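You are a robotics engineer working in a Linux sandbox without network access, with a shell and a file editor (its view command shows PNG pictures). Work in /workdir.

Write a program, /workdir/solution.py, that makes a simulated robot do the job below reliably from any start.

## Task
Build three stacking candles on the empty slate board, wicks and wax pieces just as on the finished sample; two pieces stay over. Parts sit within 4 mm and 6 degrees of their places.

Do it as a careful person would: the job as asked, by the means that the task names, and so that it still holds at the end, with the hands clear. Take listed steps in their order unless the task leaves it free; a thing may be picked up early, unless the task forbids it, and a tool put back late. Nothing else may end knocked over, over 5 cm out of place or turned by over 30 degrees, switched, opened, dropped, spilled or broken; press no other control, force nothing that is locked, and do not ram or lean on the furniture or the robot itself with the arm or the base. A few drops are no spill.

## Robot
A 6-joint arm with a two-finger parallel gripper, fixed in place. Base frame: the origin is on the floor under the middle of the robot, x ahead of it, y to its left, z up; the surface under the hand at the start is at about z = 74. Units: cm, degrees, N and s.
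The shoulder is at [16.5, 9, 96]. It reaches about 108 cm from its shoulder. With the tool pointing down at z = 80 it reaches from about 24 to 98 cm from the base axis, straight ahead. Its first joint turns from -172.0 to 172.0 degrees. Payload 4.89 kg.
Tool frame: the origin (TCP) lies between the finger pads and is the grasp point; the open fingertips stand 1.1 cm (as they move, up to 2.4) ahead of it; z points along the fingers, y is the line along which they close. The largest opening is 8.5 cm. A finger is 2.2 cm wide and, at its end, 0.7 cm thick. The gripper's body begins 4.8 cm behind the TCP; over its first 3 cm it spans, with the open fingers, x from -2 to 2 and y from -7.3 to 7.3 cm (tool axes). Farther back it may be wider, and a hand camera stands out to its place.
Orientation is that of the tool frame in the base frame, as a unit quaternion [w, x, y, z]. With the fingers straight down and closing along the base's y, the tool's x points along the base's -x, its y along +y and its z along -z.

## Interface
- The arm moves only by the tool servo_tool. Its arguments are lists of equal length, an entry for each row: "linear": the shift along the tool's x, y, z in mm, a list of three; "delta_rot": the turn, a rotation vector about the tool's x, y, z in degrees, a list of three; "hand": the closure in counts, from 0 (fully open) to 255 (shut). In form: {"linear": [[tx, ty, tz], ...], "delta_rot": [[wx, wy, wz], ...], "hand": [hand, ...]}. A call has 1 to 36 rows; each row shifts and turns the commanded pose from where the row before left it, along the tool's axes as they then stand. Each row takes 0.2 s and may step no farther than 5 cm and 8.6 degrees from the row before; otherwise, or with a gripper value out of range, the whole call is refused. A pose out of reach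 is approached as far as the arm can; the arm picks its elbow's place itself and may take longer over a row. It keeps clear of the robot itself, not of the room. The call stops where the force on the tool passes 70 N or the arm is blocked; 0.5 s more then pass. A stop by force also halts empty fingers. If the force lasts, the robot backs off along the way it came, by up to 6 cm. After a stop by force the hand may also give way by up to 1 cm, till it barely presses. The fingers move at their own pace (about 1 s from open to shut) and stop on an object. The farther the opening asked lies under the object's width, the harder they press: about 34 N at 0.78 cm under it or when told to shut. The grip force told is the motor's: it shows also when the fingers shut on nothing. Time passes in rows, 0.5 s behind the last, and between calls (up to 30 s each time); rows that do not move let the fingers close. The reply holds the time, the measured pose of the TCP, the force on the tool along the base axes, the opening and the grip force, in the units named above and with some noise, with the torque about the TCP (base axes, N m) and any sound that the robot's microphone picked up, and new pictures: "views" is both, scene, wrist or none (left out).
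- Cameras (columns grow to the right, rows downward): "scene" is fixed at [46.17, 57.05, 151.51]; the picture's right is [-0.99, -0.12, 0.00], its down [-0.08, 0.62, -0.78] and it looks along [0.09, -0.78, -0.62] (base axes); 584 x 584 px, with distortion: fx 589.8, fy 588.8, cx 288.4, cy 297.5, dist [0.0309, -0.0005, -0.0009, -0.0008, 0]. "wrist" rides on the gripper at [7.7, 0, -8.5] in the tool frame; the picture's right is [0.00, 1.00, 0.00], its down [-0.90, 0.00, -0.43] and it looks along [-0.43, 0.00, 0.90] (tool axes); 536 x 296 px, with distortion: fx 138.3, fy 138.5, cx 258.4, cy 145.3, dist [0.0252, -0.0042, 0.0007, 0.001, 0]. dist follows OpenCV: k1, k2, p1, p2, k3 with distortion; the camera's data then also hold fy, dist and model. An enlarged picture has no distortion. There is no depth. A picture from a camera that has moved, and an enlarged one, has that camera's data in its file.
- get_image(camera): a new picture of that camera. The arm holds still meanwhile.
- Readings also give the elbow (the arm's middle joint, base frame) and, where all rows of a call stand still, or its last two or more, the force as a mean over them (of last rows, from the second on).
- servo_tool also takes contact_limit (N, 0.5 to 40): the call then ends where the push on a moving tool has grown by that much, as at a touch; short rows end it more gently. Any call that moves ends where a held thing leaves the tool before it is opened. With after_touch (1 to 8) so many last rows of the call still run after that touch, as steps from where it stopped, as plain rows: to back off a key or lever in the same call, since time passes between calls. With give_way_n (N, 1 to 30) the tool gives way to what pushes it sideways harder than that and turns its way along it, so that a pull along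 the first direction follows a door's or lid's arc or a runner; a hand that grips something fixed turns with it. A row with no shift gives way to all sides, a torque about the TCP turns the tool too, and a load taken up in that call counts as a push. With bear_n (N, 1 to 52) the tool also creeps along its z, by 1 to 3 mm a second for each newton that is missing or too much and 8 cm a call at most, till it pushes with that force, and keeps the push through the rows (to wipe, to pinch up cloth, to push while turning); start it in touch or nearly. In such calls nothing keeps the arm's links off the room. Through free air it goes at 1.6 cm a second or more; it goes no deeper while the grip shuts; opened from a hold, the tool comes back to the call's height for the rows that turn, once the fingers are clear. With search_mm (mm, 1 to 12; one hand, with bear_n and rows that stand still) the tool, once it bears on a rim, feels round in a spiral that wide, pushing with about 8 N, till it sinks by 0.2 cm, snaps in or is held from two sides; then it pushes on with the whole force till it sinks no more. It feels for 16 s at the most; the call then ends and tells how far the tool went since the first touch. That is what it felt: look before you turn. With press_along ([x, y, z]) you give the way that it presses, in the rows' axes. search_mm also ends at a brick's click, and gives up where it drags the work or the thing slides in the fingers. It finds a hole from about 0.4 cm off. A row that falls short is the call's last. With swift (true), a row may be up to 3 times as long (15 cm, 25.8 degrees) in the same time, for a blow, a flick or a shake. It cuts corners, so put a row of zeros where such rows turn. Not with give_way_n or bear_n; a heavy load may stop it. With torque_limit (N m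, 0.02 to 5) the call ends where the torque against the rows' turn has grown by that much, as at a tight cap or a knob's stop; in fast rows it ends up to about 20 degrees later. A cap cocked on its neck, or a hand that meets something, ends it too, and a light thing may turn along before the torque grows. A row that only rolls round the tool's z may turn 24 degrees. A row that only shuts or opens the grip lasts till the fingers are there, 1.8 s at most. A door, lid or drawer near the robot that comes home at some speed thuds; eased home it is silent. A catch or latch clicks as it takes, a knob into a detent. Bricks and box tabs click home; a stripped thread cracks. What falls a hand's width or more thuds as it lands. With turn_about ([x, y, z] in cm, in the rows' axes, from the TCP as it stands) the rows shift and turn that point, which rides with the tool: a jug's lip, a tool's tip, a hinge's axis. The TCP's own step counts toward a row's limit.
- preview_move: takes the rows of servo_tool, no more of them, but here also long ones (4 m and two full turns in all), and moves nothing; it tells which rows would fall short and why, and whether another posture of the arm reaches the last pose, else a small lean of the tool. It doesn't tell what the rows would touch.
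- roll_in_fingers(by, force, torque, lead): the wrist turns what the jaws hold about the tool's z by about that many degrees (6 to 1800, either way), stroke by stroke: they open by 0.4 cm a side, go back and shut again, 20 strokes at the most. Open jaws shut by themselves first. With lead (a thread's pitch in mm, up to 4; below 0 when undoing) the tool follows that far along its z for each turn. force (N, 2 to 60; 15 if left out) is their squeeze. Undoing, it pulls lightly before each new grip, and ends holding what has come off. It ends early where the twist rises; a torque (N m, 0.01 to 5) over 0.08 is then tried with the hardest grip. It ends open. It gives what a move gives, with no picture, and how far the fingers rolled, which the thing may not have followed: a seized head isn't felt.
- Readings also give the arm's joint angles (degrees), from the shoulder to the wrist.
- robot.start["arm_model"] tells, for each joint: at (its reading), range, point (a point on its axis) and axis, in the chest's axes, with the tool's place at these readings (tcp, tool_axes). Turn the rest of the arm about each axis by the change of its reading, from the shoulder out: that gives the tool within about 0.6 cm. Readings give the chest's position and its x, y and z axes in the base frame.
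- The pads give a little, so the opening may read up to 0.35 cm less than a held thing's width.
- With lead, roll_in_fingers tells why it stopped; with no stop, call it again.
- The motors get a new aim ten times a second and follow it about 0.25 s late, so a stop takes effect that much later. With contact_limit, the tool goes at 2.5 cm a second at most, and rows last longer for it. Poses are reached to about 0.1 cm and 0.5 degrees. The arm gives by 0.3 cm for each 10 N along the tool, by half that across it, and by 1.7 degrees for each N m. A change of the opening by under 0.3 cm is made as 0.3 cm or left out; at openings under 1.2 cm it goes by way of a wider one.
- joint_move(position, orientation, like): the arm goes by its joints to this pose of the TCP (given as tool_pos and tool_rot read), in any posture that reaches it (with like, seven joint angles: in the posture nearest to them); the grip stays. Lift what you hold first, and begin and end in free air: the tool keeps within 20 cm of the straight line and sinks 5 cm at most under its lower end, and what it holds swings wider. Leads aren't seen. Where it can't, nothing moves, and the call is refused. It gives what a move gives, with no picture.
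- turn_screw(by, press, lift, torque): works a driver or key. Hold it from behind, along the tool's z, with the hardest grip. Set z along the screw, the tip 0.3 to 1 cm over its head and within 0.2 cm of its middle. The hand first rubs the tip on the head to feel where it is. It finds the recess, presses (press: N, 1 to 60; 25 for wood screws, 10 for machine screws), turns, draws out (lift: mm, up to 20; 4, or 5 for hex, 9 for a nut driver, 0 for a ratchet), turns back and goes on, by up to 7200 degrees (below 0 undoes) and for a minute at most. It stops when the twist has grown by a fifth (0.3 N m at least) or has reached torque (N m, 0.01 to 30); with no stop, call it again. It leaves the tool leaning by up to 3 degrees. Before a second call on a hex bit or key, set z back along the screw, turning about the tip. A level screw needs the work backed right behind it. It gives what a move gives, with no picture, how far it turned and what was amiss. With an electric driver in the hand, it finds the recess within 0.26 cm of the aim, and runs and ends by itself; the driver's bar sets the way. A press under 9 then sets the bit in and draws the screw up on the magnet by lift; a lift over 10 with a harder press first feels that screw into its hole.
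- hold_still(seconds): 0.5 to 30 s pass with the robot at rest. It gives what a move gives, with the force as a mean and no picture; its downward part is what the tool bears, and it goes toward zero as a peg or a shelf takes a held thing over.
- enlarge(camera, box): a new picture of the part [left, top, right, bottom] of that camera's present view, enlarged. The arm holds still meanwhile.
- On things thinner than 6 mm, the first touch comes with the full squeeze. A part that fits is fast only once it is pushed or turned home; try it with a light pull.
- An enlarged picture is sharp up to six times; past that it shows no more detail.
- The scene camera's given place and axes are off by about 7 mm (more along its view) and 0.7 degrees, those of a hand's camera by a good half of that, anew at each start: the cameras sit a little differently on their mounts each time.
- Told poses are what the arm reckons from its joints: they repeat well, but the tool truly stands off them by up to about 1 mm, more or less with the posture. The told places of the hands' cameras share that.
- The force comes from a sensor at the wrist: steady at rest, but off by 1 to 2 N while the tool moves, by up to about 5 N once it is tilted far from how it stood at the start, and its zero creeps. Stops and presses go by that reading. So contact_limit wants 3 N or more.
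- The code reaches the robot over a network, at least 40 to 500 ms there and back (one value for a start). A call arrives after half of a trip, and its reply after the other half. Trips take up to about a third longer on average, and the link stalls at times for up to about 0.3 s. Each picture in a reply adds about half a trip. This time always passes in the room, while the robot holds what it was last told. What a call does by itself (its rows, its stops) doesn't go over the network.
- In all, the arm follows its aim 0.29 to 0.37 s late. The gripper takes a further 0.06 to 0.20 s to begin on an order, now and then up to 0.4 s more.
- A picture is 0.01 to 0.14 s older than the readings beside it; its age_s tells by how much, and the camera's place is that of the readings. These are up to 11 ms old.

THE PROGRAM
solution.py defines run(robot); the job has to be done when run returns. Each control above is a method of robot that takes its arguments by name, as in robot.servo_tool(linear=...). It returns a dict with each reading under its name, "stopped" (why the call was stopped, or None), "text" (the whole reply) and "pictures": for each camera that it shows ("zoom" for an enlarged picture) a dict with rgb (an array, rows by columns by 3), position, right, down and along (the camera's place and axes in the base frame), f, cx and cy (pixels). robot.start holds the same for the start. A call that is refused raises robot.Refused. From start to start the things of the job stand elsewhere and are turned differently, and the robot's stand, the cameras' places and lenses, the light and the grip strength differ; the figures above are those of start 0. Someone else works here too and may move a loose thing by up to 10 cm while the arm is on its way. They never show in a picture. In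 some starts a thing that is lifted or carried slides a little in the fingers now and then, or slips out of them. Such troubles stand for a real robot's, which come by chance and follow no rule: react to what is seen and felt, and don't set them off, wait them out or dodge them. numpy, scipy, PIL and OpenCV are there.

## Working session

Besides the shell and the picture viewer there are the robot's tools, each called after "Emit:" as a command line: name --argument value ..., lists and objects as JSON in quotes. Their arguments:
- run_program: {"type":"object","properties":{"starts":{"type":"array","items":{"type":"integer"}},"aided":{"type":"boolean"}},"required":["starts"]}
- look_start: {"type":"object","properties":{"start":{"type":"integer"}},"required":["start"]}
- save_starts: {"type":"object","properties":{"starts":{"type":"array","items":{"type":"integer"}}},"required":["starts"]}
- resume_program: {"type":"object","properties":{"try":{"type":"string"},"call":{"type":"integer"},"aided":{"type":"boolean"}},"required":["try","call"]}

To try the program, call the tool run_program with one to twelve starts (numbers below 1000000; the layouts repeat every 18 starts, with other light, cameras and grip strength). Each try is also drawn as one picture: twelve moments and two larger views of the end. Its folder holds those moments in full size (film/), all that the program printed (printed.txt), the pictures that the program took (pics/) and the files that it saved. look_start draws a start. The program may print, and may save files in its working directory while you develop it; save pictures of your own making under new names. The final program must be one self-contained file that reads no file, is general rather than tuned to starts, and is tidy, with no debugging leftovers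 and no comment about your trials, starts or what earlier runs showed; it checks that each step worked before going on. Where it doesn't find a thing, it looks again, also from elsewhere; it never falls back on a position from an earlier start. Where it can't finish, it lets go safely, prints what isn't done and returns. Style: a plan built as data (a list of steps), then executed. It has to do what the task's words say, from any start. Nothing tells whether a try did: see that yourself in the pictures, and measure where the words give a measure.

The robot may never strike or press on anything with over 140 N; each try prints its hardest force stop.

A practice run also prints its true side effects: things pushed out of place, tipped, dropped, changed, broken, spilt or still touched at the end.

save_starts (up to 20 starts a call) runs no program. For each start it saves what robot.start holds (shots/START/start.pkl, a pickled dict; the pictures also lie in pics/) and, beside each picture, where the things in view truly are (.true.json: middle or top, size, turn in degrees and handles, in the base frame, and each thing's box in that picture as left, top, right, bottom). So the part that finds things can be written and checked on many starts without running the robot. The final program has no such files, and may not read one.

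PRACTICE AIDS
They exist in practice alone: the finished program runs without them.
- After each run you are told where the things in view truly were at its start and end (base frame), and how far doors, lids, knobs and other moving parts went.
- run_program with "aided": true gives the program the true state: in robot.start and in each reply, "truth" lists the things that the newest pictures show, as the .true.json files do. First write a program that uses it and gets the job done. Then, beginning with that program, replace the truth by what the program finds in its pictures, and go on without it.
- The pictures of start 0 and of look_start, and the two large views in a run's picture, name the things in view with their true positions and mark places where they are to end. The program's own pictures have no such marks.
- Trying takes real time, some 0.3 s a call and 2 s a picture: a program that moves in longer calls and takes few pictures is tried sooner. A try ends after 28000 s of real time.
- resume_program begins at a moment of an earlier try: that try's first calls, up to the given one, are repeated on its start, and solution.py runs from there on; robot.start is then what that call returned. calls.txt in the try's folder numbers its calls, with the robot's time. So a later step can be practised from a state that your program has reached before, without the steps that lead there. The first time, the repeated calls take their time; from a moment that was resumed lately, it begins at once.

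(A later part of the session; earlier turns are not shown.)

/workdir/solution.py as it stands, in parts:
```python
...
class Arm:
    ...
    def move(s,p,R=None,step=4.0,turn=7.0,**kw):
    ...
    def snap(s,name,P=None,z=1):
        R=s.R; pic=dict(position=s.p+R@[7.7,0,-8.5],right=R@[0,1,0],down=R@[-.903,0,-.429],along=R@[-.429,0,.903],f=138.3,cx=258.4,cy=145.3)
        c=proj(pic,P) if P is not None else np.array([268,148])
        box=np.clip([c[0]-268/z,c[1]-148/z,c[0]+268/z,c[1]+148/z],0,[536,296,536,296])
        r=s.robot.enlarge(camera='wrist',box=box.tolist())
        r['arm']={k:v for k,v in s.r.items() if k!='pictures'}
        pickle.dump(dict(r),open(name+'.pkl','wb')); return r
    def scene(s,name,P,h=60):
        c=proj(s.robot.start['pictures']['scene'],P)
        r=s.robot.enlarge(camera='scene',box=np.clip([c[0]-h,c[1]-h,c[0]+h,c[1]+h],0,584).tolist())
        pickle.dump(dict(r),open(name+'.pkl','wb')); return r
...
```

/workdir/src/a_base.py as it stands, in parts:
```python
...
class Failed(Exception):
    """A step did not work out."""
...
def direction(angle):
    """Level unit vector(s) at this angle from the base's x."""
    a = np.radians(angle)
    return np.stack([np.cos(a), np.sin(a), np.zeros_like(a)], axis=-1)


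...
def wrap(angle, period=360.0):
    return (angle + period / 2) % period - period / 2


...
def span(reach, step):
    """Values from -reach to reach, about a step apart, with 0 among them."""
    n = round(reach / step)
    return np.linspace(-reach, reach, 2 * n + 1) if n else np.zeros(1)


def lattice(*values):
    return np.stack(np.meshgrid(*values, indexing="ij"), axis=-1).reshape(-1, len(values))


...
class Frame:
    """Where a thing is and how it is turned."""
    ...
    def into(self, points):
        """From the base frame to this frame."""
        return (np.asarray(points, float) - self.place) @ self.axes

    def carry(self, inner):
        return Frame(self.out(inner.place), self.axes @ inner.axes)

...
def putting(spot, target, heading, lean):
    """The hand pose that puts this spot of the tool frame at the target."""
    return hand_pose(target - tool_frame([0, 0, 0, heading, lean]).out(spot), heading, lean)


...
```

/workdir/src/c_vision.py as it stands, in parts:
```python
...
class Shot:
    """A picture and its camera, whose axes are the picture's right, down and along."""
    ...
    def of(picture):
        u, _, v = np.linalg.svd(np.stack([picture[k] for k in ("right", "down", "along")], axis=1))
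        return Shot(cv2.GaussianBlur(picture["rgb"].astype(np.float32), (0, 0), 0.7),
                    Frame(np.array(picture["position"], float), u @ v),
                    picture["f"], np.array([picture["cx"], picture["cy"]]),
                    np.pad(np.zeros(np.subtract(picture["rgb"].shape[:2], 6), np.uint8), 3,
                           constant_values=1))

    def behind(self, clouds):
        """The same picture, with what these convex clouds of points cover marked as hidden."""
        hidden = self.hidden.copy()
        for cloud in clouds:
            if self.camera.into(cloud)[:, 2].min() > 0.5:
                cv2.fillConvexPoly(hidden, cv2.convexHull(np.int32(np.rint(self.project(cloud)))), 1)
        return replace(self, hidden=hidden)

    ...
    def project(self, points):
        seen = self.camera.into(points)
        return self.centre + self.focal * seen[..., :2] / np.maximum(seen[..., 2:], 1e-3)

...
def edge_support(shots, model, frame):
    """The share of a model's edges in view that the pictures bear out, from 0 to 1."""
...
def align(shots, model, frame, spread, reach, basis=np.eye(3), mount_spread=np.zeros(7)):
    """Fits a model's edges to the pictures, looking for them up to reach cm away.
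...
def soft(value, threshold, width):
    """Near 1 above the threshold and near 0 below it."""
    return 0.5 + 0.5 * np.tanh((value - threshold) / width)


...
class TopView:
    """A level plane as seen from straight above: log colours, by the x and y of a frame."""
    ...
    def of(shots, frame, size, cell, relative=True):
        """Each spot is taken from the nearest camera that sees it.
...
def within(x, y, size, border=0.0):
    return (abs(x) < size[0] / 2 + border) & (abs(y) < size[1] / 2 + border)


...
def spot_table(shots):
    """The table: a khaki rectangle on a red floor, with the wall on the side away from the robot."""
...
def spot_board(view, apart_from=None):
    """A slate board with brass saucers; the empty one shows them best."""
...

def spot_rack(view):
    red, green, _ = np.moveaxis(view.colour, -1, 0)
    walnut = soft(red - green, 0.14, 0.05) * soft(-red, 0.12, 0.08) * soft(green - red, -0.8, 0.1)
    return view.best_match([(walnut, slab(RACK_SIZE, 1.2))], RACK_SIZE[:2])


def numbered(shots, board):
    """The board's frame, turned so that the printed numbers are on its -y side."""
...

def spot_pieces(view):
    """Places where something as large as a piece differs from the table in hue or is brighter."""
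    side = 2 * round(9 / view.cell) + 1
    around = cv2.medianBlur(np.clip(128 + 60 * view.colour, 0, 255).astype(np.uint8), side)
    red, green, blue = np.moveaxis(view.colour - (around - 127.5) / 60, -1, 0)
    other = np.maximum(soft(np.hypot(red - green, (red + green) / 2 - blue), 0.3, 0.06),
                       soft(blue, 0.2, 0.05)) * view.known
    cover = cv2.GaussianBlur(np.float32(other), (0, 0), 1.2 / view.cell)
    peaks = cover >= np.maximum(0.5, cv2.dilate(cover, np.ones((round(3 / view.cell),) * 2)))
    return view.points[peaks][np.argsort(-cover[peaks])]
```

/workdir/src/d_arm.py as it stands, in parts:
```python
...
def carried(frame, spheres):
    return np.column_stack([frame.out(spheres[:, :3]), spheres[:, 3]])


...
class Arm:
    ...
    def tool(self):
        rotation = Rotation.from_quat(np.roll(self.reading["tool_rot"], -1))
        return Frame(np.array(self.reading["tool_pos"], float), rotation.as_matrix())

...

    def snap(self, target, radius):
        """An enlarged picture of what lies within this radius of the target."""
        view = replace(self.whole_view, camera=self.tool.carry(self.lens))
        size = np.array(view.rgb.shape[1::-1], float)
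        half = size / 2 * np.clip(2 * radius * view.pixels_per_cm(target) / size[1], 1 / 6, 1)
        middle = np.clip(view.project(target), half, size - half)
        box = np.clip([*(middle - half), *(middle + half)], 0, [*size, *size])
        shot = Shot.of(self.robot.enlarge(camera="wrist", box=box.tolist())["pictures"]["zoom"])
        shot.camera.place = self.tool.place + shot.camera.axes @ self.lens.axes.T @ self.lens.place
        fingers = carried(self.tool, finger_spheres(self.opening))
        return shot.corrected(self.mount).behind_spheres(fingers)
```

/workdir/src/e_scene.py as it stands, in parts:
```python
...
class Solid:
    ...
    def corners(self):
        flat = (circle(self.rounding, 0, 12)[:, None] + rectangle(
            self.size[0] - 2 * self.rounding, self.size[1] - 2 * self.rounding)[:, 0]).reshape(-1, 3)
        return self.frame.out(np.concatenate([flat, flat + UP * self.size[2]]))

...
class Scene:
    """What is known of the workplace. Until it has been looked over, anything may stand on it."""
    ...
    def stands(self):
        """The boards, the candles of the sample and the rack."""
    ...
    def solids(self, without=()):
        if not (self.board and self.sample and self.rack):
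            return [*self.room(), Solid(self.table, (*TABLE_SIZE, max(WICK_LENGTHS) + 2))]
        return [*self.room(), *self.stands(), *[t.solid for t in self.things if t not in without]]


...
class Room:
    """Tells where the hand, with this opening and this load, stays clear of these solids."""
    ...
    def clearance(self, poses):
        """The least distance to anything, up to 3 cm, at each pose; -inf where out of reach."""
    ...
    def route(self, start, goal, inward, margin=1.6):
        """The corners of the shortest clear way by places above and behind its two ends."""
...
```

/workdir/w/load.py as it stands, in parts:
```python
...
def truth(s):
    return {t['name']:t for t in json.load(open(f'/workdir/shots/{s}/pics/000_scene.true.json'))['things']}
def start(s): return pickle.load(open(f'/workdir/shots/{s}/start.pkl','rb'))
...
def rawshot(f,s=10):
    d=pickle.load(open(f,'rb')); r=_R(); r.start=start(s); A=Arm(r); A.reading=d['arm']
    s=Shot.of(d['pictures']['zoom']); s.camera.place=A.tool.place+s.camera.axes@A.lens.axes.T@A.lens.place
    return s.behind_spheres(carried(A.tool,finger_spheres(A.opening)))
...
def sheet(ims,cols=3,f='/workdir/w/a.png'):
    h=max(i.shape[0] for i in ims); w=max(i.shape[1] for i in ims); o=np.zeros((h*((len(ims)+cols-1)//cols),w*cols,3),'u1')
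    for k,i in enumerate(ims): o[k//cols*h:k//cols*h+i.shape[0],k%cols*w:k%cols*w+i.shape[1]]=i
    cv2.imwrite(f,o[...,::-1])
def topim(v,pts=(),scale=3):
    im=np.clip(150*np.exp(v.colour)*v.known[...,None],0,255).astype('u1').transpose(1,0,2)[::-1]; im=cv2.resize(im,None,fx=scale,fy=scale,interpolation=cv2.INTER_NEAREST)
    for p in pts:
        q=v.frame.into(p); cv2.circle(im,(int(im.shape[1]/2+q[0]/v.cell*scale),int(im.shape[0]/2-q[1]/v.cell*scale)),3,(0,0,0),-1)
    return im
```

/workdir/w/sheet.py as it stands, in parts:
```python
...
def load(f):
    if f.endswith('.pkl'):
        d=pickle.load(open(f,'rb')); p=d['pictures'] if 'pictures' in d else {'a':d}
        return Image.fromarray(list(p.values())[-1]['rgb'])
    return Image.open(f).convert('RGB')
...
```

View /workdir/w/a.png

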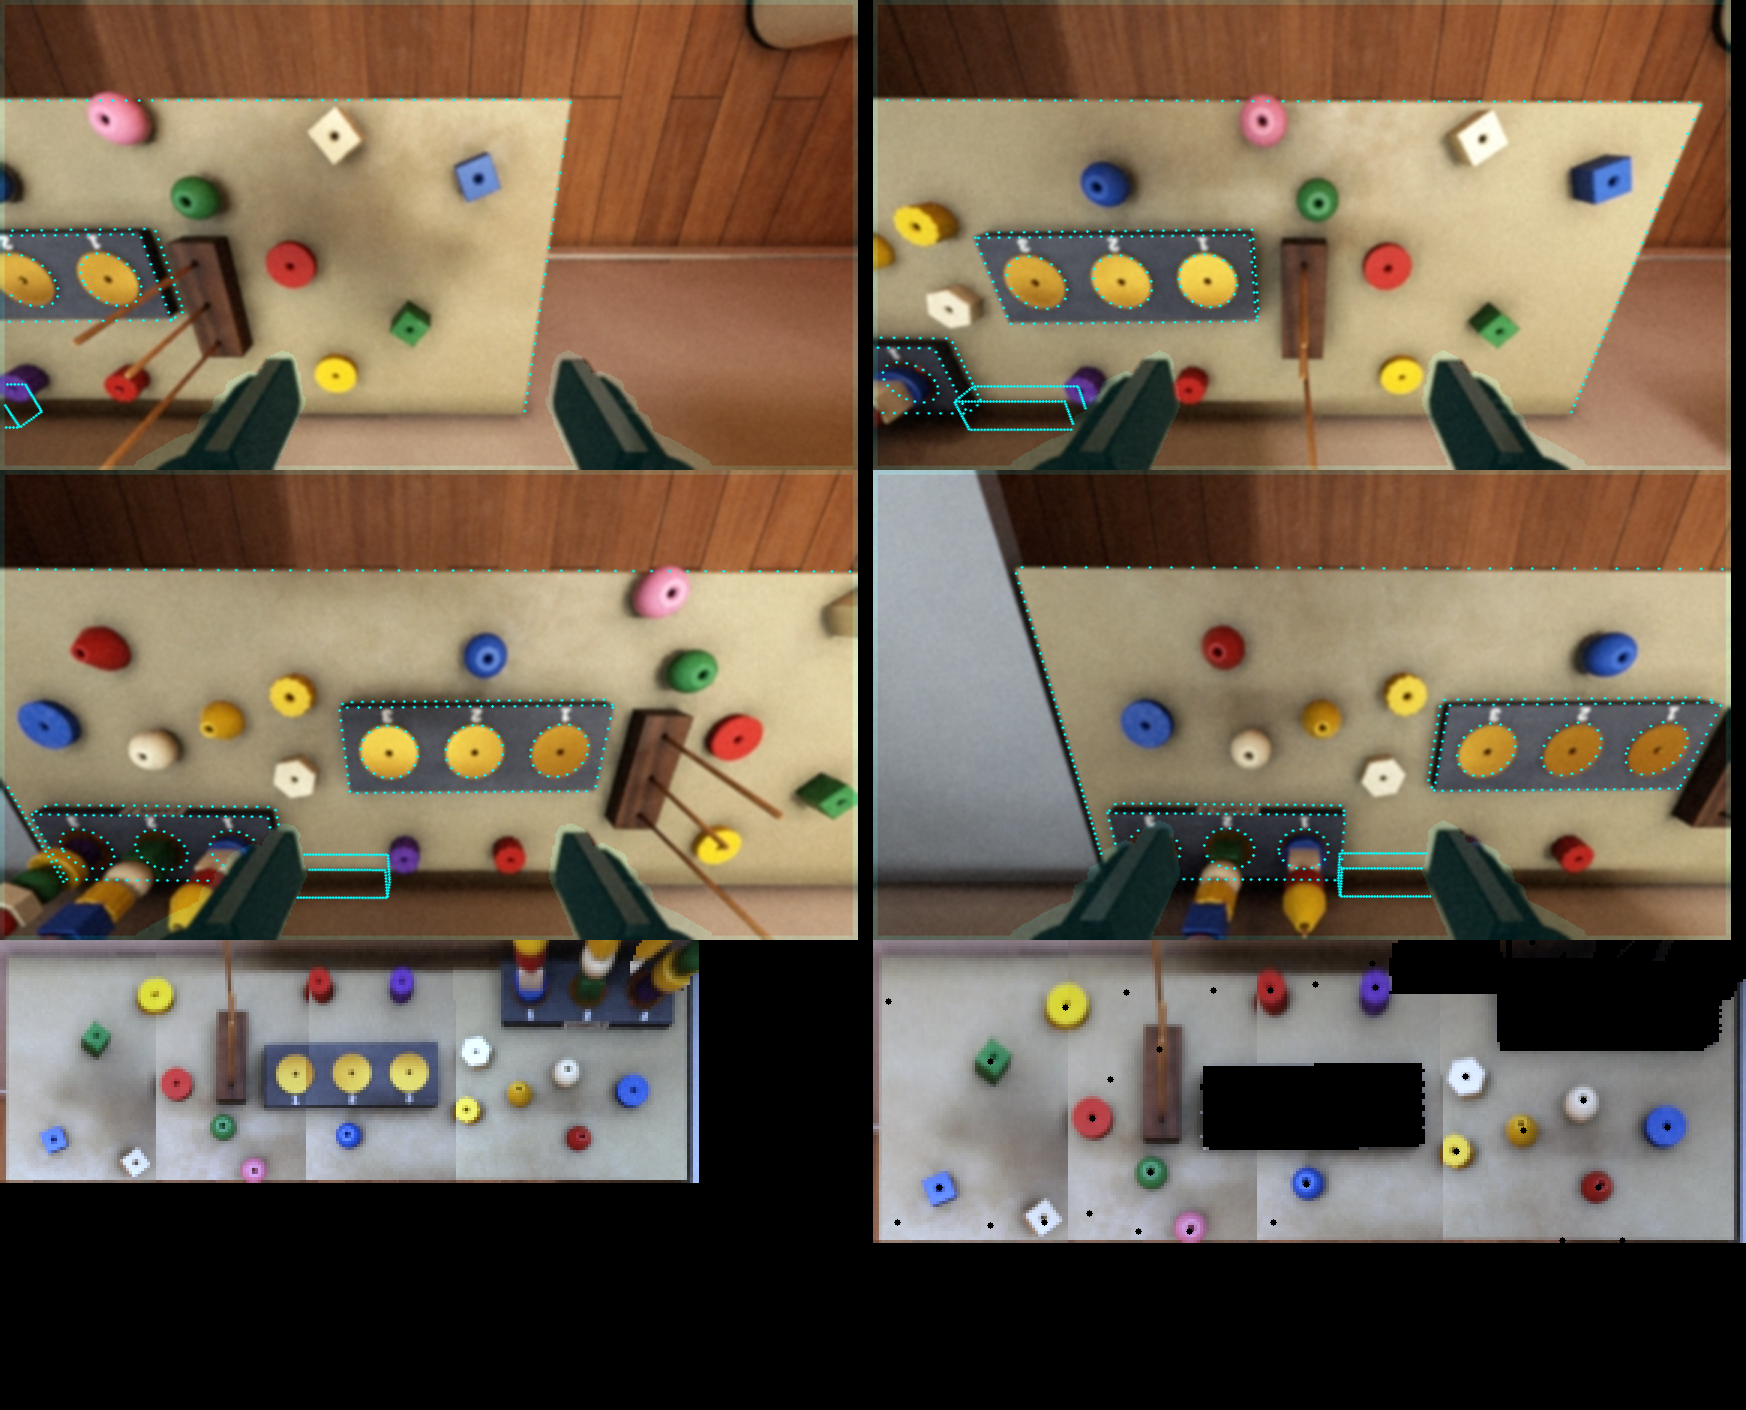

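```bash
cd /workdir; cat > src/f_look.py <<'E'
# ------------------------------------------------------------------------------------- looking

class Worker:
    """The arm, what it holds and what it knows of the scene."""

    def __init__(self, robot):
        self.arm = Arm(robot)
        shots = [Shot.of(robot.start["pictures"][camera]) for camera in ("scene", "wrist")]
        self.scene = Scene(spot_table(shots)[1])
        self.held, self.hold = None, None

    @property
    def to_wall(self):
        """The heading that faces the wall."""
        return wrap(self.scene.table.yaw + 90)

    def room(self, opening=None, without=()):
        room = Room(self.scene.solids([*without, self.held]), self.arm.shoulder,
                    self.arm.opening if opening is None else opening)
        return replace(room, load=carried(self.hold, self.held.spheres)) if self.held else room

    def travel(self, goal):
        self.arm.move(*self.room().route(self.arm.pose, goal, -direction(self.to_wall)))

    def face(self, target, spot, heading, lean):
        """Brings the target to this spot of the tool frame, from the nearest clear direction."""
        changes = lattice(span(60, 15), np.arange(0, 41, 10), [0, 3, 7, 12])
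        changes = changes[np.argsort(np.linalg.norm(changes * [1, 1.2, 3], axis=1), kind="stable")]
        poses = np.array([putting(spot + UP * back, target, heading + swing, min(lean + more, 45))
                          for swing, more, back in changes])
        room = self.room()
        for batch in np.array_split(poses, 10):
            for pose in batch[room.clearance(batch) > 1.8][:1]:
                return self.travel(pose)
        raise Failed("there is no clear place to look from")


def stations(worker):
    """Takes the hand along the table, high above it. Yields the spot under it at each halt."""
    table = worker.scene.table
    side = -1 if table.into(worker.arm.tool.place)[0] > 0 else 1
    for along in side * span(44, 22):
        target = worker.scene.table.out([along, 0.5, 0])
        worker.face(target, np.array([1.5, 0, 31]), worker.to_wall, 0)
        yield target
E
cat > w/rec.py <<'E'
import pickle, os, time, traceback
np.set_printoptions(precision=2,suppress=True,linewidth=200)
_snap=Arm.snap; _log=[]; TAG=['']
def _rec(self,target,radius):
    import sys
    r=self.robot
    class P:
        def enlarge(s,**k):
            s.r=r.enlarge(**k); return s.r
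    p=P(); self.robot=p
    try: shot=_snap(self,target,radius)
    finally: self.robot=r
    f=sys._getframe(1); names=[]
    while f and len(names)<5:
        if f.f_code.co_name[0]!='<': names.append(f.f_code.co_name)
        f=f.f_back
    _log.append(dict(tag=TAG[0],by=names,rgb=p.r['pictures']['zoom']['rgb'],cam=(shot.camera.place,shot.camera.axes),focal=shot.focal,centre=shot.centre,hidden=np.packbits(shot.hidden,axis=None),mount=self.mount.copy(),tool=(self.tool.place,self.tool.axes),opening=self.opening,target=np.array(target),radius=radius,truth=p.r.get('truth'),clock=self.reading['clock']))
    return shot
Arm.snap=_rec
def _dump(extra=None): pickle.dump(dict(shots=_log,extra=extra),open('log.pkl','wb'))
E
cat > w/d1.py <<'E'
def run(robot):
    t=time.time(); w=Worker(robot); t0=w.scene.table
    for target in stations(w):
        w.arm.snap(target,23); print(w.arm.pose)
    _dump((t0.place,t0.axes)); print(time.time()-t)
E
cat > w/build.sh <<'E'
#!/bin/bash
cd /workdir; python - "$@" <<'P'
import glob,sys
parts=[open(f).read().strip('\n') for f in sorted(glob.glob('src/[a-z]_*.py'))+sys.argv[1:]]
open('solution.py','w').write('\n\n\n'.join(parts)+'\n')
P
python -m py_compile solution.py; wc -l solution.py
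E
chmod +x w/build.sh; w/build.sh w/rec.py w/d1.py
cat >> w/load.py <<'E'
def log(d):
    d=glob.glob(f'/workdir/runs/{d}*')[0] if not d.startswith('/') else d
    L=pickle.load(open(d+'/log.pkl','rb'))
    for e in L['shots']:
        e['shot']=Shot(cv2.GaussianBlur(e['rgb'].astype(np.float32),(0,0),.7),Frame(*e['cam']),e['focal'],e['centre'],np.unpackbits(e['hidden'])[:e['rgb'].shape[0]*e['rgb'].shape[1]].reshape(e['rgb'].shape[:2]))
    L['start']=int(d.split('start')[-1]); L['dir']=d
    return L
E
```

```text
943 solution.py
```

Emit:
run_program --starts '[0,1,2,3,4,5]'

```text
start 0: the program ran to its end; ended at 15 s after 10 calls; force stops 0; side effects: none; picture: runs/009_start0/film.png
truly, at the start (base frame, cm): slate candle board middle [49.7, -37.0, 75.2], turned -135.0 degrees; short wooden wick middle [62.1, -23.0, 81.9], turned -135.0 degrees; blue wax disc middle [46.6, -58.1, 74.8], turned 48.0 degrees; cream wax cube middle [46.9, -24.2, 75.7], turned -67.0 degrees; red ribbed wax drum middle [65.2, -0.3, 75.4], turned -90.0 degrees; yellow wax cone middle [13.9, -51.8, 75.8], turned -16.0 degrees; long wooden wick middle [65.8, -26.0, 84.7], turned -135.0 degrees; green wax cube middle [58.7, -8.1, 75.7], turned 177.0 degrees; cream wax ball middle [22.0, -54.6, 75.9], turned -156.0 degrees; yellow ribbed wax drum middle [55.7, -45.9, 75.4], turned 55.0 degrees; blue wax cube middle [79.1, -4.4, 75.7], turned -138.0 degrees; pink wax ball middle [64.0, -38.1, 75.9], turned 101.0 degrees; medium wooden wick middle [58.6, -19.5, 83.2], turned -135.0 degrees; purple ribbed wax drum middle [30.5, -42.5, 75.4], turned 4.0 degrees; yellow wax disc middle [91.0, -13.3, 74.8], turned -7.0 degrees; green wax ball middle [78.7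, -20.4, 75.9], turned 77.0 degrees
truly, at the end (base frame, cm): slate candle board middle [49.7, -37.0, 75.2], turned -135.0 degrees; short wooden wick middle [62.1, -23.0, 81.9], turned -135.0 degrees; blue wax disc middle [46.6, -58.1, 74.8], turned 48.0 degrees; cream wax cube middle [46.9, -24.2, 75.7], turned -67.0 degrees; red ribbed wax drum middle [65.2, -0.3, 75.4], turned -90.0 degrees; yellow wax cone middle [13.9, -51.8, 75.8], turned -16.0 degrees; long wooden wick middle [65.8, -26.0, 84.7], turned -135.0 degrees; green wax cube middle [58.7, -8.1, 75.7], turned 177.0 degrees; cream wax ball middle [22.0, -54.6, 75.9], turned -156.0 degrees; yellow ribbed wax drum middle [55.7, -45.9, 75.4], turned 55.0 degrees; blue wax cube middle [79.1, -4.4, 75.7], turned -138.0 degrees; pink wax ball middle [64.0, -38.1, 75.9], turned 101.0 degrees; medium wooden wick middle [58.6, -19.5, 83.2], turned -135.0 degrees; purple ribbed wax drum middle [30.5, -42.5, 75.4], turned 4.0 degrees; yellow wax disc middle [91.0, -13.3, 74.8], turned -7.0 degrees; green wax ball middle [78.7, -20.4, 75.9], turned 77.0 degrees
[ 82.08  -6.33 105.   -44.92  -0.04]
[ 66.65 -21.97 105.06 -44.92  -0.04]
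[ 51.16 -37.55 105.12 -44.31   0.17]
[ 35.56 -53.18 104.91 -44.77  -0.15]
[ 20.13 -68.84 104.9  -44.82   0.21]
17.734029054641724

start 1: the program ran to its end; ended at 20 s after 10 calls; force stops 0; side effects: none; picture: runs/009_start1/film.png
truly, at the start (base frame, cm): slate candle board middle [60.3, -54.6, 75.2], turned -135.0 degrees; short wooden wick middle [75.2, -40.8, 81.9], turned -140.0 degrees; blue wax disc middle [25.0, -86.3, 74.8], turned -79.0 degrees; cream wax cube middle [60.0, -40.7, 75.7], turned -84.0 degrees; red ribbed wax drum middle [80.4, -52.3, 75.4], turned -6.0 degrees; yellow wax cone middle [29.3, -63.7, 75.8], turned -132.0 degrees; long wooden wick middle [78.5, -44.1, 84.7], turned -140.0 degrees; green wax cube middle [86.5, -35.8, 75.7], turned 107.0 degrees; cream wax ball middle [36.8, -73.8, 75.9], turned 53.0 degrees; yellow ribbed wax drum middle [39.6, -49.2, 75.4], turned -159.0 degrees; blue wax cube middle [88.9, -17.3, 75.7], turned 39.0 degrees; pink wax ball middle [61.2, -71.4, 75.9], turned 162.0 degrees; medium wooden wick middle [72.0, -37.0, 83.2], turned -140.0 degrees; purple ribbed wax drum middle [23.7, -73.4, 75.4], turned 153.0 degrees; yellow wax disc middle [74.6, -21.5, 74.8], turned -25.0 degrees; green wax ball middle [64.6, -33.6, 75.9], turned 11.0 degrees
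truly, at the end (base frame, cm): slate candle board middle [60.3, -54.6, 75.2], turned -135.0 degrees; short wooden wick middle [75.2, -40.8, 81.9], turned -140.0 degrees; blue wax disc middle [25.0, -86.3, 74.8], turned -79.0 degrees; cream wax cube middle [60.0, -40.7, 75.7], turned -84.0 degrees; red ribbed wax drum middle [80.4, -52.3, 75.4], turned -6.0 degrees; yellow wax cone middle [29.3, -63.7, 75.8], turned -132.0 degrees; long wooden wick middle [78.5, -44.1, 84.7], turned -140.0 degrees; green wax cube middle [86.5, -35.8, 75.7], turned 107.0 degrees; cream wax ball middle [36.8, -73.8, 75.9], turned 53.0 degrees; yellow ribbed wax drum middle [39.6, -49.2, 75.4], turned -159.0 degrees; blue wax cube middle [88.9, -17.3, 75.7], turned 39.0 degrees; pink wax ball middle [61.2, -71.4, 75.9], turned 162.0 degrees; medium wooden wick middle [72.0, -37.0, 83.2], turned -140.0 degrees; purple ribbed wax drum middle [23.7, -73.4, 75.4], turned 153.0 degrees; yellow wax disc middle [74.6, -21.5, 74.8], turned -25.0 degrees; green wax ball middle [64.6, -33.6, 75.9], turned 11.0 degrees
[ 26.75 -81.5  104.69 -44.72   9.99]
[ 46.19 -69.75 105.02 -44.92   0.24]
[ 61.64 -54.1  105.06 -44.52  -0.4 ]
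[ 77.1  -38.47 105.05 -44.52   0.11]
[ 88.85 -19.09 104.8  -45.09   9.89]
19.88838529586792

start 2: the program ran to its end; ended at 17 s after 10 calls; force stops 0; side effects: none; picture: runs/009_start2/film.png
truly, at the start (base frame, cm): slate candle board middle [51.0, -43.8, 75.2], turned -136.0 degrees; short wooden wick middle [64.7, -30.0, 81.9], turned -141.0 degrees; blue wax disc middle [33.3, -57.6, 74.8], turned -19.0 degrees; cream wax cube middle [47.8, -20.0, 75.7], turned -60.0 degrees; red ribbed wax drum middle [55.2, -55.4, 75.4], turned -77.0 degrees; yellow wax cone middle [20.4, -53.1, 75.8], turned 73.0 degrees; long wooden wick middle [68.0, -33.4, 84.7], turned -141.0 degrees; green wax cube middle [73.9, -15.0, 75.7], turned -35.0 degrees; cream wax ball middle [17.6, -68.2, 75.9], turned -135.0 degrees; yellow ribbed wax drum middle [37.8, -41.5, 75.4], turned -34.0 degrees; blue wax cube middle [77.2, -29.8, 75.7], turned -70.0 degrees; pink wax ball middle [44.0, -27.5, 75.9], turned -149.0 degrees; medium wooden wick middle [61.6, -26.1, 83.2], turned -141.0 degrees; purple ribbed wax drum middle [27.6, -40.6, 75.4], turned 116.0 degrees; yellow wax disc middle [71.2, -0.4, 74.8], turned 133.0 degrees; green wax ball middle [56.2, -13.4, 75.9], turned -134.0 degrees
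truly, at the end (base frame, cm): slate candle board middle [51.0, -43.8, 75.2], turned -136.0 degrees; short wooden wick middle [64.7, -30.0, 81.9], turned -141.0 degrees; blue wax disc middle [33.3, -57.6, 74.8], turned -19.0 degrees; cream wax cube middle [47.8, -20.0, 75.7], turned -60.0 degrees; red ribbed wax drum middle [55.2, -55.4, 75.4], turned -77.0 degrees; yellow wax cone middle [20.4, -53.1, 75.8], turned 73.0 degrees; long wooden wick middle [68.0, -33.4, 84.7], turned -141.0 degrees; green wax cube middle [73.9, -15.0, 75.7], turned -35.0 degrees; cream wax ball middle [17.6, -68.2, 75.9], turned -135.0 degrees; yellow ribbed wax drum middle [37.8, -41.5, 75.4], turned -34.0 degrees; blue wax cube middle [77.2, -29.8, 75.7], turned -70.0 degrees; pink wax ball middle [44.0, -27.5, 75.9], turned -149.0 degrees; medium wooden wick middle [61.6, -26.1, 83.2], turned -141.0 degrees; purple ribbed wax drum middle [27.6, -40.6, 75.4], turned 116.0 degrees; yellow wax disc middle [71.2, -0.4, 74.8], turned 133.0 degrees; green wax ball middle [56.2, -13.4, 75.9], turned -134.0 degrees
[ 82.04 -13.81 104.95 -44.56  -0.11]
[ 66.5  -29.39 105.05 -45.03  -0.09]
[ 51.21 -45.14 105.08 -44.52   0.15]
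[ 35.53 -60.64 105.05 -44.92   0.26]
[ 20.15 -76.39 104.95 -44.56  -0.26]
19.251752853393555

start 3: the program ran to its end; ended at 15 s after 10 calls; force stops 0; side effects: none; picture: runs/009_start3/film.png
truly, at the start (base frame, cm): slate candle board middle [52.7, -41.5, 75.2], turned -134.0 degrees; short wooden wick middle [65.9, -25.1, 81.9], turned -126.0 degrees; blue wax disc middle [34.7, -56.1, 74.8], turned 52.0 degrees; cream wax cube middle [71.3, -39.2, 75.7], turned 45.0 degrees; red ribbed wax drum middle [81.4, -20.7, 75.4], turned 88.0 degrees; yellow wax cone middle [25.0, -60.9, 75.8], turned 65.0 degrees; long wooden wick middle [69.9, -27.6, 84.7], turned -126.0 degrees; green wax cube middle [64.0, -10.8, 75.7], turned -140.0 degrees; cream wax ball middle [16.2, -68.7, 75.9], turned 177.0 degrees; yellow ribbed wax drum middle [60.1, -49.4, 75.4], turned 135.0 degrees; blue wax cube middle [90.0, -8.5, 75.7], turned -166.0 degrees; pink wax ball middle [77.0, -34.8, 75.9], turned 161.0 degrees; medium wooden wick middle [61.9, -22.2, 83.2], turned -126.0 degrees; purple ribbed wax drum middle [38.0, -36.3, 75.4], turned -152.0 degrees; yellow wax disc middle [77.6, -10.5, 74.8], turned -65.0 degrees; green wax ball middle [51.9, -22.4, 75.9], turned -134.0 degrees
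truly, at the end (base frame, cm): slate candle board middle [52.7, -41.5, 75.2], turned -134.0 degrees; short wooden wick middle [65.9, -25.1, 81.9], turned -126.0 degrees; blue wax disc middle [34.7, -56.1, 74.8], turned 52.0 degrees; cream wax cube middle [71.3, -39.2, 75.7], turned 45.0 degrees; red ribbed wax drum middle [81.4, -20.7, 75.4], turned 88.0 degrees; yellow wax cone middle [25.0, -60.9, 75.8], turned 65.0 degrees; long wooden wick middle [69.9, -27.6, 84.7], turned -126.0 degrees; green wax cube middle [64.0, -10.8, 75.7], turned -140.0 degrees; cream wax ball middle [16.2, -68.7, 75.9], turned 177.0 degrees; yellow ribbed wax drum middle [60.1, -49.4, 75.4], turned 135.0 degrees; blue wax cube middle [90.0, -8.5, 75.7], turned -166.0 degrees; pink wax ball middle [77.0, -34.8, 75.9], turned 161.0 degrees; medium wooden wick middle [61.9, -22.2, 83.2], turned -126.0 degrees; purple ribbed wax drum middle [38.0, -36.3, 75.4], turned -152.0 degrees; yellow wax disc middle [77.6, -10.5, 74.8], turned -65.0 degrees; green wax ball middle [51.9, -22.4, 75.9], turned -134.0 degrees
[ 85.03 -10.75 105.03 -44.77  -0.04]
[ 69.65 -26.5  105.07 -44.77  -0.04]
[ 54.1  -42.09 105.1  -44.77   0.19]
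[ 38.71 -57.77 105.   -44.56  -0.11]
[ 23.16 -73.24 104.96 -44.56  -0.11]
16.732444047927856

start 4: the program ran to its end; ended at 14 s after 10 calls; force stops 0; side effects: none; picture: runs/009_start4/film.png
truly, at the start (base frame, cm): slate candle board middle [64.1, -35.6, 75.2], turned -133.0 degrees; short wooden wick middle [78.1, -21.9, 81.9], turned -142.0 degrees; blue wax disc middle [36.5, -50.3, 74.8], turned -54.0 degrees; cream wax cube middle [66.1, -12.7, 75.7], turned -144.0 degrees; red ribbed wax drum middle [92.5, -26.6, 75.4], turned -47.0 degrees; yellow wax cone middle [27.7, -56.7, 75.8], turned -170.0 degrees; long wooden wick middle [81.3, -25.4, 84.7], turned -142.0 degrees; green wax cube middle [73.5, -4.2, 75.7], turned -141.0 degrees; cream wax ball middle [48.9, -49.0, 75.9], turned 40.0 degrees; yellow ribbed wax drum middle [78.1, -36.7, 75.4], turned 143.0 degrees; blue wax cube middle [88.2, 8.8, 75.7], turned -141.0 degrees; pink wax ball middle [60.2, -22.0, 75.9], turned -49.0 degrees; medium wooden wick middle [75.1, -18.0, 83.2], turned -142.0 degrees; purple ribbed wax drum middle [42.7, -45.3, 75.4], turned 64.0 degrees; yellow wax disc middle [97.1, -4.6, 74.8], turned 23.0 degrees; green wax ball middle [86.1, -4.9, 75.9], turned 44.0 degrees
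truly, at the end (base frame, cm): slate candle board middle [64.1, -35.6, 75.2], turned -133.0 degrees; short wooden wick middle [78.1, -21.9, 81.9], turned -142.0 degrees; blue wax disc middle [36.5, -50.3, 74.8], turned -54.0 degrees; cream wax cube middle [66.1, -12.7, 75.7], turned -144.0 degrees; red ribbed wax drum middle [92.5, -26.6, 75.4], turned -47.0 degrees; yellow wax cone middle [27.7, -56.7, 75.8], turned -170.0 degrees; long wooden wick middle [81.3, -25.4, 84.7], turned -142.0 degrees; green wax cube middle [73.5, -4.2, 75.7], turned -141.0 degrees; cream wax ball middle [48.9, -49.0, 75.9], turned 40.0 degrees; yellow ribbed wax drum middle [78.1, -36.7, 75.4], turned 143.0 degrees; blue wax cube middle [88.2, 8.8, 75.7], turned -141.0 degrees; pink wax ball middle [60.2, -22.0, 75.9], turned -49.0 degrees; medium wooden wick middle [75.1, -18.0, 83.2], turned -142.0 degrees; purple ribbed wax drum middle [42.7, -45.3, 75.4], turned 64.0 degrees; yellow wax disc middle [97.1, -4.6, 74.8], turned 23.0 degrees; green wax ball middle [86.1, -4.9, 75.9], turned 44.0 degrees
[ 32.2  -70.25 104.93 -44.67  -0.06]
[ 47.64 -54.69 105.09 -44.67   0.02]
[ 63.24 -39.08 105.01 -44.67  -0.11]
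[ 78.7  -23.51 104.97 -44.67  -0.11]
[ 90.33  -3.94 104.82 -45.22  10.12]
17.631874322891235

start 5: the program ran to its end; ended at 18 s after 10 calls; force stops 0; side effects: none; picture: runs/009_start5/film.png
truly, at the start (base frame, cm): slate candle board middle [56.1, -61.3, 75.2], turned 45.0 degrees; short wooden wick middle [66.2, -40.8, 81.9], turned -127.0 degrees; blue wax disc middle [37.6, -61.6, 74.8], turned -35.0 degrees; cream wax cube middle [75.0, -50.3, 75.7], turned -19.0 degrees; red ribbed wax drum middle [93.0, -34.0, 75.4], turned -73.0 degrees; yellow wax cone middle [14.8, -78.0, 75.8], turned -118.0 degrees; long wooden wick middle [70.2, -43.3, 84.7], turned -127.0 degrees; green wax cube middle [85.1, -37.7, 75.7], turned 101.0 degrees; cream wax ball middle [24.4, -71.8, 75.9], turned -140.0 degrees; yellow ribbed wax drum middle [51.6, -36.5, 75.4], turned 64.0 degrees; blue wax cube middle [74.0, -19.8, 75.7], turned 177.0 degrees; pink wax ball middle [79.7, -43.8, 75.9], turned 47.0 degrees; medium wooden wick middle [62.3, -37.9, 83.2], turned -127.0 degrees; purple ribbed wax drum middle [19.0, -65.9, 75.4], turned 63.0 degrees; yellow wax disc middle [82.4, -24.3, 74.8], turned -164.0 degrees; green wax ball middle [65.6, -24.3, 75.9], turned -131.0 degrees
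truly, at the end (base frame, cm): slate candle board middle [56.1, -61.3, 75.2], turned 45.0 degrees; short wooden wick middle [66.2, -40.8, 81.9], turned -127.0 degrees; blue wax disc middle [37.6, -61.6, 74.8], turned -35.0 degrees; cream wax cube middle [75.0, -50.3, 75.7], turned -19.0 degrees; red ribbed wax drum middle [93.0, -34.0, 75.4], turned -73.0 degrees; yellow wax cone middle [14.8, -78.0, 75.8], turned -118.0 degrees; long wooden wick middle [70.2, -43.3, 84.7], turned -127.0 degrees; green wax cube middle [85.1, -37.7, 75.7], turned 101.0 degrees; cream wax ball middle [24.4, -71.8, 75.9], turned -140.0 degrees; yellow ribbed wax drum middle [51.6, -36.5, 75.4], turned 64.0 degrees; blue wax cube middle [74.0, -19.8, 75.7], turned 177.0 degrees; pink wax ball middle [79.7, -43.8, 75.9], turned 47.0 degrees; medium wooden wick middle [62.3, -37.9, 83.2], turned -127.0 degrees; purple ribbed wax drum middle [19.0, -65.9, 75.4], turned 63.0 degrees; yellow wax disc middle [82.4, -24.3, 74.8], turned -164.0 degrees; green wax ball middle [65.6, -24.3, 75.9], turned -131.0 degrees
[ 85.07 -22.9  105.01 -44.67   0.13]
[ 69.48 -38.4  104.93 -44.67   0.04]
[ 54.06 -54.1  105.02 -44.67  -0.3 ]
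[ 38.55 -69.66 105.14 -45.18   0.13]
[ 19.33 -81.62 104.87 -44.74   9.93]
20.386929512023926
```

```bash
cd /workdir; cat > w/t.py <<'E'
exec(open('/workdir/w/load.py').read())
ims=[]
for s in range(6):
    L=log(f'009_start{s}'); S=[e['shot'] for e in L['shots']]; tb=Frame(*L['extra'])
    tb,_=align(S,TABLE_EDGES,tb,(3,3,0,0,0,2),4)
    v=TopView.of(S,Frame(tb.place+UP*1.8,tb.axes),TABLE_SIZE,.4); ims.append(topim(v))
sheet(ims,2)
E
python w/t.py
```

```text
(no output)
```

View /workdir/w/a.png

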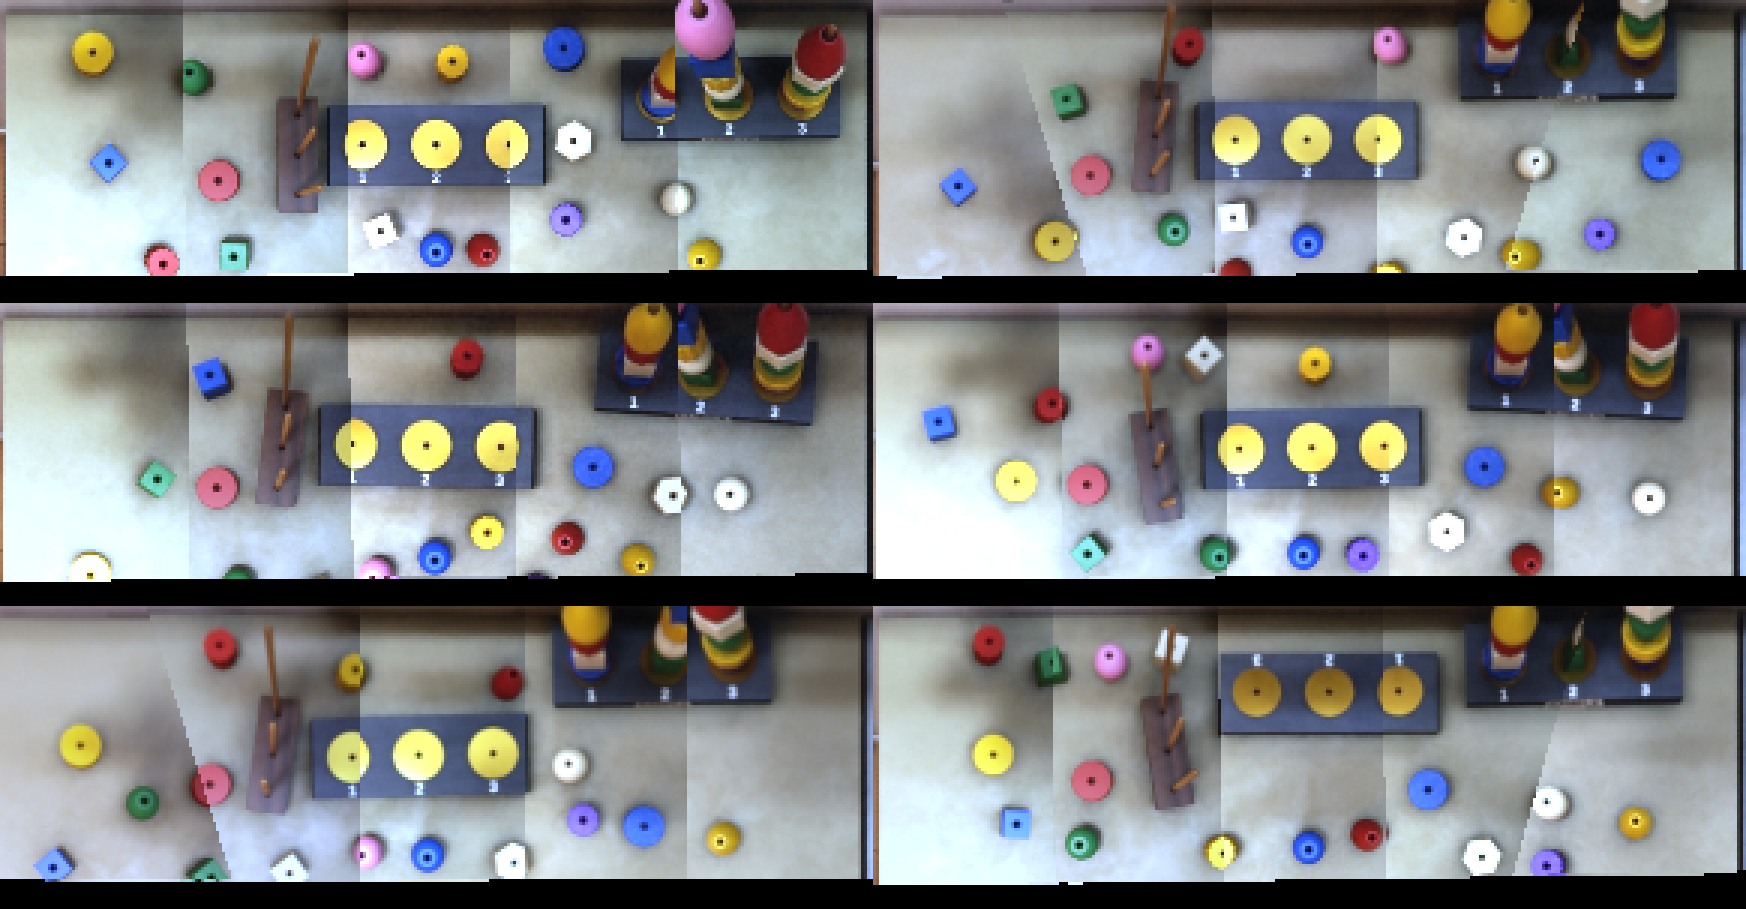

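```bash
cd /workdir; python - <<'E'
p='/workdir/src/d_arm.py'; s=open(p).read()
a=s.index("    def snap("); b=s.index("        shot = Shot.of(self.robot.enlarge")
s=s[:a]+'''    def snap(self, points, margin):
        """An enlarged picture of these points and of what lies within the margin around them."""
        view = replace(self.whole_view, camera=self.tool.carry(self.lens))
        pixels = view.project(np.reshape(points, (-1, 1, 3)) + margin * np.r_[np.eye(3), -np.eye(3)])
        low, high = pixels.min(axis=(0, 1)), pixels.max(axis=(0, 1))
        size = np.array(view.rgb.shape[1::-1], float)
        half = size / 2 * np.clip(max((high - low) / size), 1 / 6, 1)
        middle = np.clip((low + high) / 2, half, size - half)
        box = np.clip([*(middle - half), *(middle + half)], 0, [*size, *size])
'''+s[b:]
open(p,'w').write(s)
p='/workdir/src/c_vision.py'; s=open(p).read()
a=s.index("def spot_pieces")
s=s[:a]+'''def roundness(view):
    """How far colour edges close in around each spot as those of a piece do, from 0 to 1."""
    dx, dy = np.gradient(cv2.GaussianBlur(view.colour, (0, 0), 0.8), view.cell, axis=(0, 1))
    edges = ((dx + 1j * dy) ** 2).sum(axis=-1) * cv2.erode(np.uint8(view.known), np.ones((5, 5)))
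    edges /= abs(edges) + 0.3 ** 2
    reach = span(10 * view.cell, view.cell)
    offsets = reach[:, None] + 1j * reach
    ring = (abs(abs(offsets) - 2.2) < 0.8) * np.exp(2j * np.angle(offsets))
    return sum(cv2.filter2D(np.float32(part(edges)), -1, np.float32(part(ring)),
                            borderType=cv2.BORDER_CONSTANT) for part in (np.real, np.imag)
               ) / abs(ring).sum()


def spot_pieces(shots, table, least=0.2):
    """The places on the table where a piece may lie, the likeliest first."""
    plane = Frame(table.place + UP * 2.0, table.axes)
    views = [TopView.of([shot], plane, TABLE_SIZE, 0.35) for shot in shots]
    score = np.max([roundness(view) for view in views], axis=0)
    score *= within(*np.moveaxis(plane.into(views[0].points), -1, 0)[:2], TABLE_SIZE, -1.0)
    peaks = score >= np.maximum(least, cv2.dilate(score, np.ones((15, 15))))
    return views[0].points[peaks][np.argsort(-score[peaks])] - UP * 2.0
'''
s=s.replace('''def spot_rack(view):
    red, green, _ = np.moveaxis(view.colour, -1, 0)
    walnut = soft(red - green, 0.14, 0.05) * soft(-red, 0.12, 0.08) * soft(green - red, -0.8, 0.1)
''','''def spot_rack(view):
    red, green, _ = np.moveaxis(view.colour, -1, 0)
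    walnut = soft(red - green, 0.1, 0.05) * soft(-green, 0.25, 0.1) * soft(green - red, -0.8, 0.1)
    walnut *= view.frame.into(view.points)[..., 1] < TABLE_SIZE[1] / 2 - 4.5
''')
open(p,'w').write(s)
E
cat > w/t.py <<'E'
exec(open('/workdir/w/load.py').read())
ims=[]
for s in range(6):
    L=log(f'009_start{s}'); S=[e['shot'] for e in L['shots']]; tb=Frame(*L['extra']); T=truth(s)
    t=time.time()
    def top(z,cell,S=S): return TopView.of(S,Frame(tb.place+UP*z,tb.axes),TABLE_SIZE,cell)
    v=top(2.4,.5); s1,b=spot_board(v); s2,sm=spot_board(v,b); s3,rk=spot_rack(top(3,.4))
    b,_=align(S,BOARD_EDGES,b,(1,1,0,0,0,3),1); sm,_=align(S,BOARD_EDGES,sm,(1,1,0,0,0,3),1); rk,_=align(S,RACK_EDGES,rk,(1,1,0,0,0,5),1)
    b=numbered(S,b); sm=numbered(S,sm)
    tr=T['slate candle board']
    print(s,np.array([s1,s2,s3]),b.place[:2]-tr['centre'][:2],round(wrap(b.yaw-tr['yaw']),1),round(sm.yaw,1),rk.place[:2]-T['short wooden wick']['centre'][:2],round(wrap(rk.yaw-T['short wooden wick']['yaw'],90),1),np.array([edge_support(S,m,f) for m,f in((BOARD_EDGES,b),(BOARD_EDGES,sm),(RACK_EDGES,rk))]),round(time.time()-t,1))
    scn=Scene(tb,b,sm,rk)
    M=[x.behind([y.corners() for y in scn.stands()]) for x in S]
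    v2=top(1.8,.4,M); P=spot_pieces(M,tb,.12)
    plane=Frame(tb.place+UP*2,tb.axes); views=[TopView.of([x],plane,TABLE_SIZE,.35) for x in M]; sc=np.max([roundness(x) for x in views],0)
    print('  ',np.array([sc.ravel()[np.linalg.norm(views[0].points-p-UP*2,axis=-1).argmin()] for p in P]))
    ims.append(topim(v2,P))
sheet(ims,2)
E
python w/t.py
```

```text
0 [0.81 0.67 0.57] [-0.21 -0.38] 0.0 -134.4 [ 0.74 -0.73] -1.6 [0.43 0.54 0.36] 2.0
   [0.81 0.78 0.77 0.77 0.7  0.64 0.64 0.62 0.62 0.61 0.6  0.57 0.57 0.52 0.47 0.47 0.34 0.3  0.29 0.27 0.25 0.24 0.23 0.21 0.2  0.19 0.19 0.19 0.18 0.18 0.17 0.16 0.15 0.15 0.14 0.14 0.14 0.14 0.14
 0.13 0.13 0.13 0.13 0.13 0.13 0.13 0.13 0.13 0.13 0.13 0.12 0.12 0.12]
1 [0.81 0.61 0.78] [-0.19 -0.16] -0.0 -134.1 [-0.43  0.08] -0.1 [0.74 0.5  0.63] 2.5
   [0.79 0.76 0.7  0.69 0.68 0.67 0.64 0.62 0.61 0.61 0.61 0.6  0.55 0.44 0.35 0.35 0.31 0.28 0.26 0.26 0.25 0.23 0.23 0.21 0.18 0.18 0.17 0.17 0.17 0.16 0.16 0.15 0.15 0.15 0.14 0.14 0.13 0.13 0.13
 0.13 0.13 0.13 0.12]
2 [0.83 0.58 0.73] [-0.35 -0.12] -0.4 -139.2 [ 0.87 -1.06] -1.2 [0.38 0.46 0.33] 2.5
   [0.83 0.73 0.73 0.73 0.67 0.62 0.62 0.62 0.59 0.56 0.55 0.37 0.34 0.33 0.31 0.31 0.26 0.25 0.24 0.23 0.23 0.22 0.22 0.22 0.22 0.21 0.2  0.2  0.19 0.17 0.17 0.16 0.16 0.15 0.15 0.15 0.15 0.15 0.14
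 0.14 0.14 0.13 0.13 0.13 0.13 0.13 0.13 0.13 0.12]
3 [0.83 0.61 0.45] [ 0.2  -0.02] 0.2 -138.0 [ 5.68 -4.09] -0.9 [0.82 0.53 0.37] 2.2
   [0.81 0.79 0.79 0.78 0.74 0.69 0.68 0.68 0.66 0.65 0.62 0.62 0.62 0.6  0.54 0.38 0.37 0.31 0.31 0.28 0.25 0.24 0.24 0.23 0.21 0.21 0.2  0.2  0.19 0.18 0.17 0.16 0.15 0.14 0.14 0.14 0.14 0.14 0.14
 0.14 0.13 0.13 0.13 0.13 0.13 0.13]
4 [0.76 0.55 0.66] [-0.49 -0.14] -0.5 -132.3 [ 0.58 -1.08] -4.4 [0.41 0.34 0.25] 1.8
   [0.85 0.8  0.79 0.79 0.75 0.74 0.66 0.64 0.62 0.62 0.57 0.55 0.45 0.45 0.35 0.32 0.31 0.31 0.29 0.28 0.27 0.23 0.22 0.22 0.21 0.2  0.2  0.2  0.19 0.19 0.18 0.17 0.16 0.16 0.16 0.16 0.15 0.15 0.15
 0.13 0.13 0.13 0.13 0.13 0.13 0.12 0.12 0.12]
5 [0.85 0.62 0.77] [-0.28 -0.21] -0.3 -134.0 [-0.43  0.09] -0.8 [0.62 0.52 0.63] 1.8
   [0.83 0.82 0.82 0.73 0.73 0.69 0.65 0.63 0.62 0.62 0.61 0.6  0.58 0.58 0.54 0.45 0.24 0.23 0.23 0.22 0.21 0.19 0.18 0.18 0.18 0.17 0.16 0.16 0.15 0.15 0.15 0.15 0.14 0.14 0.14 0.14 0.13 0.13 0.13
 0.13 0.13 0.13 0.13 0.13 0.13 0.12 0.12 0.12 0.12 0.12 0.12 0.12]
```

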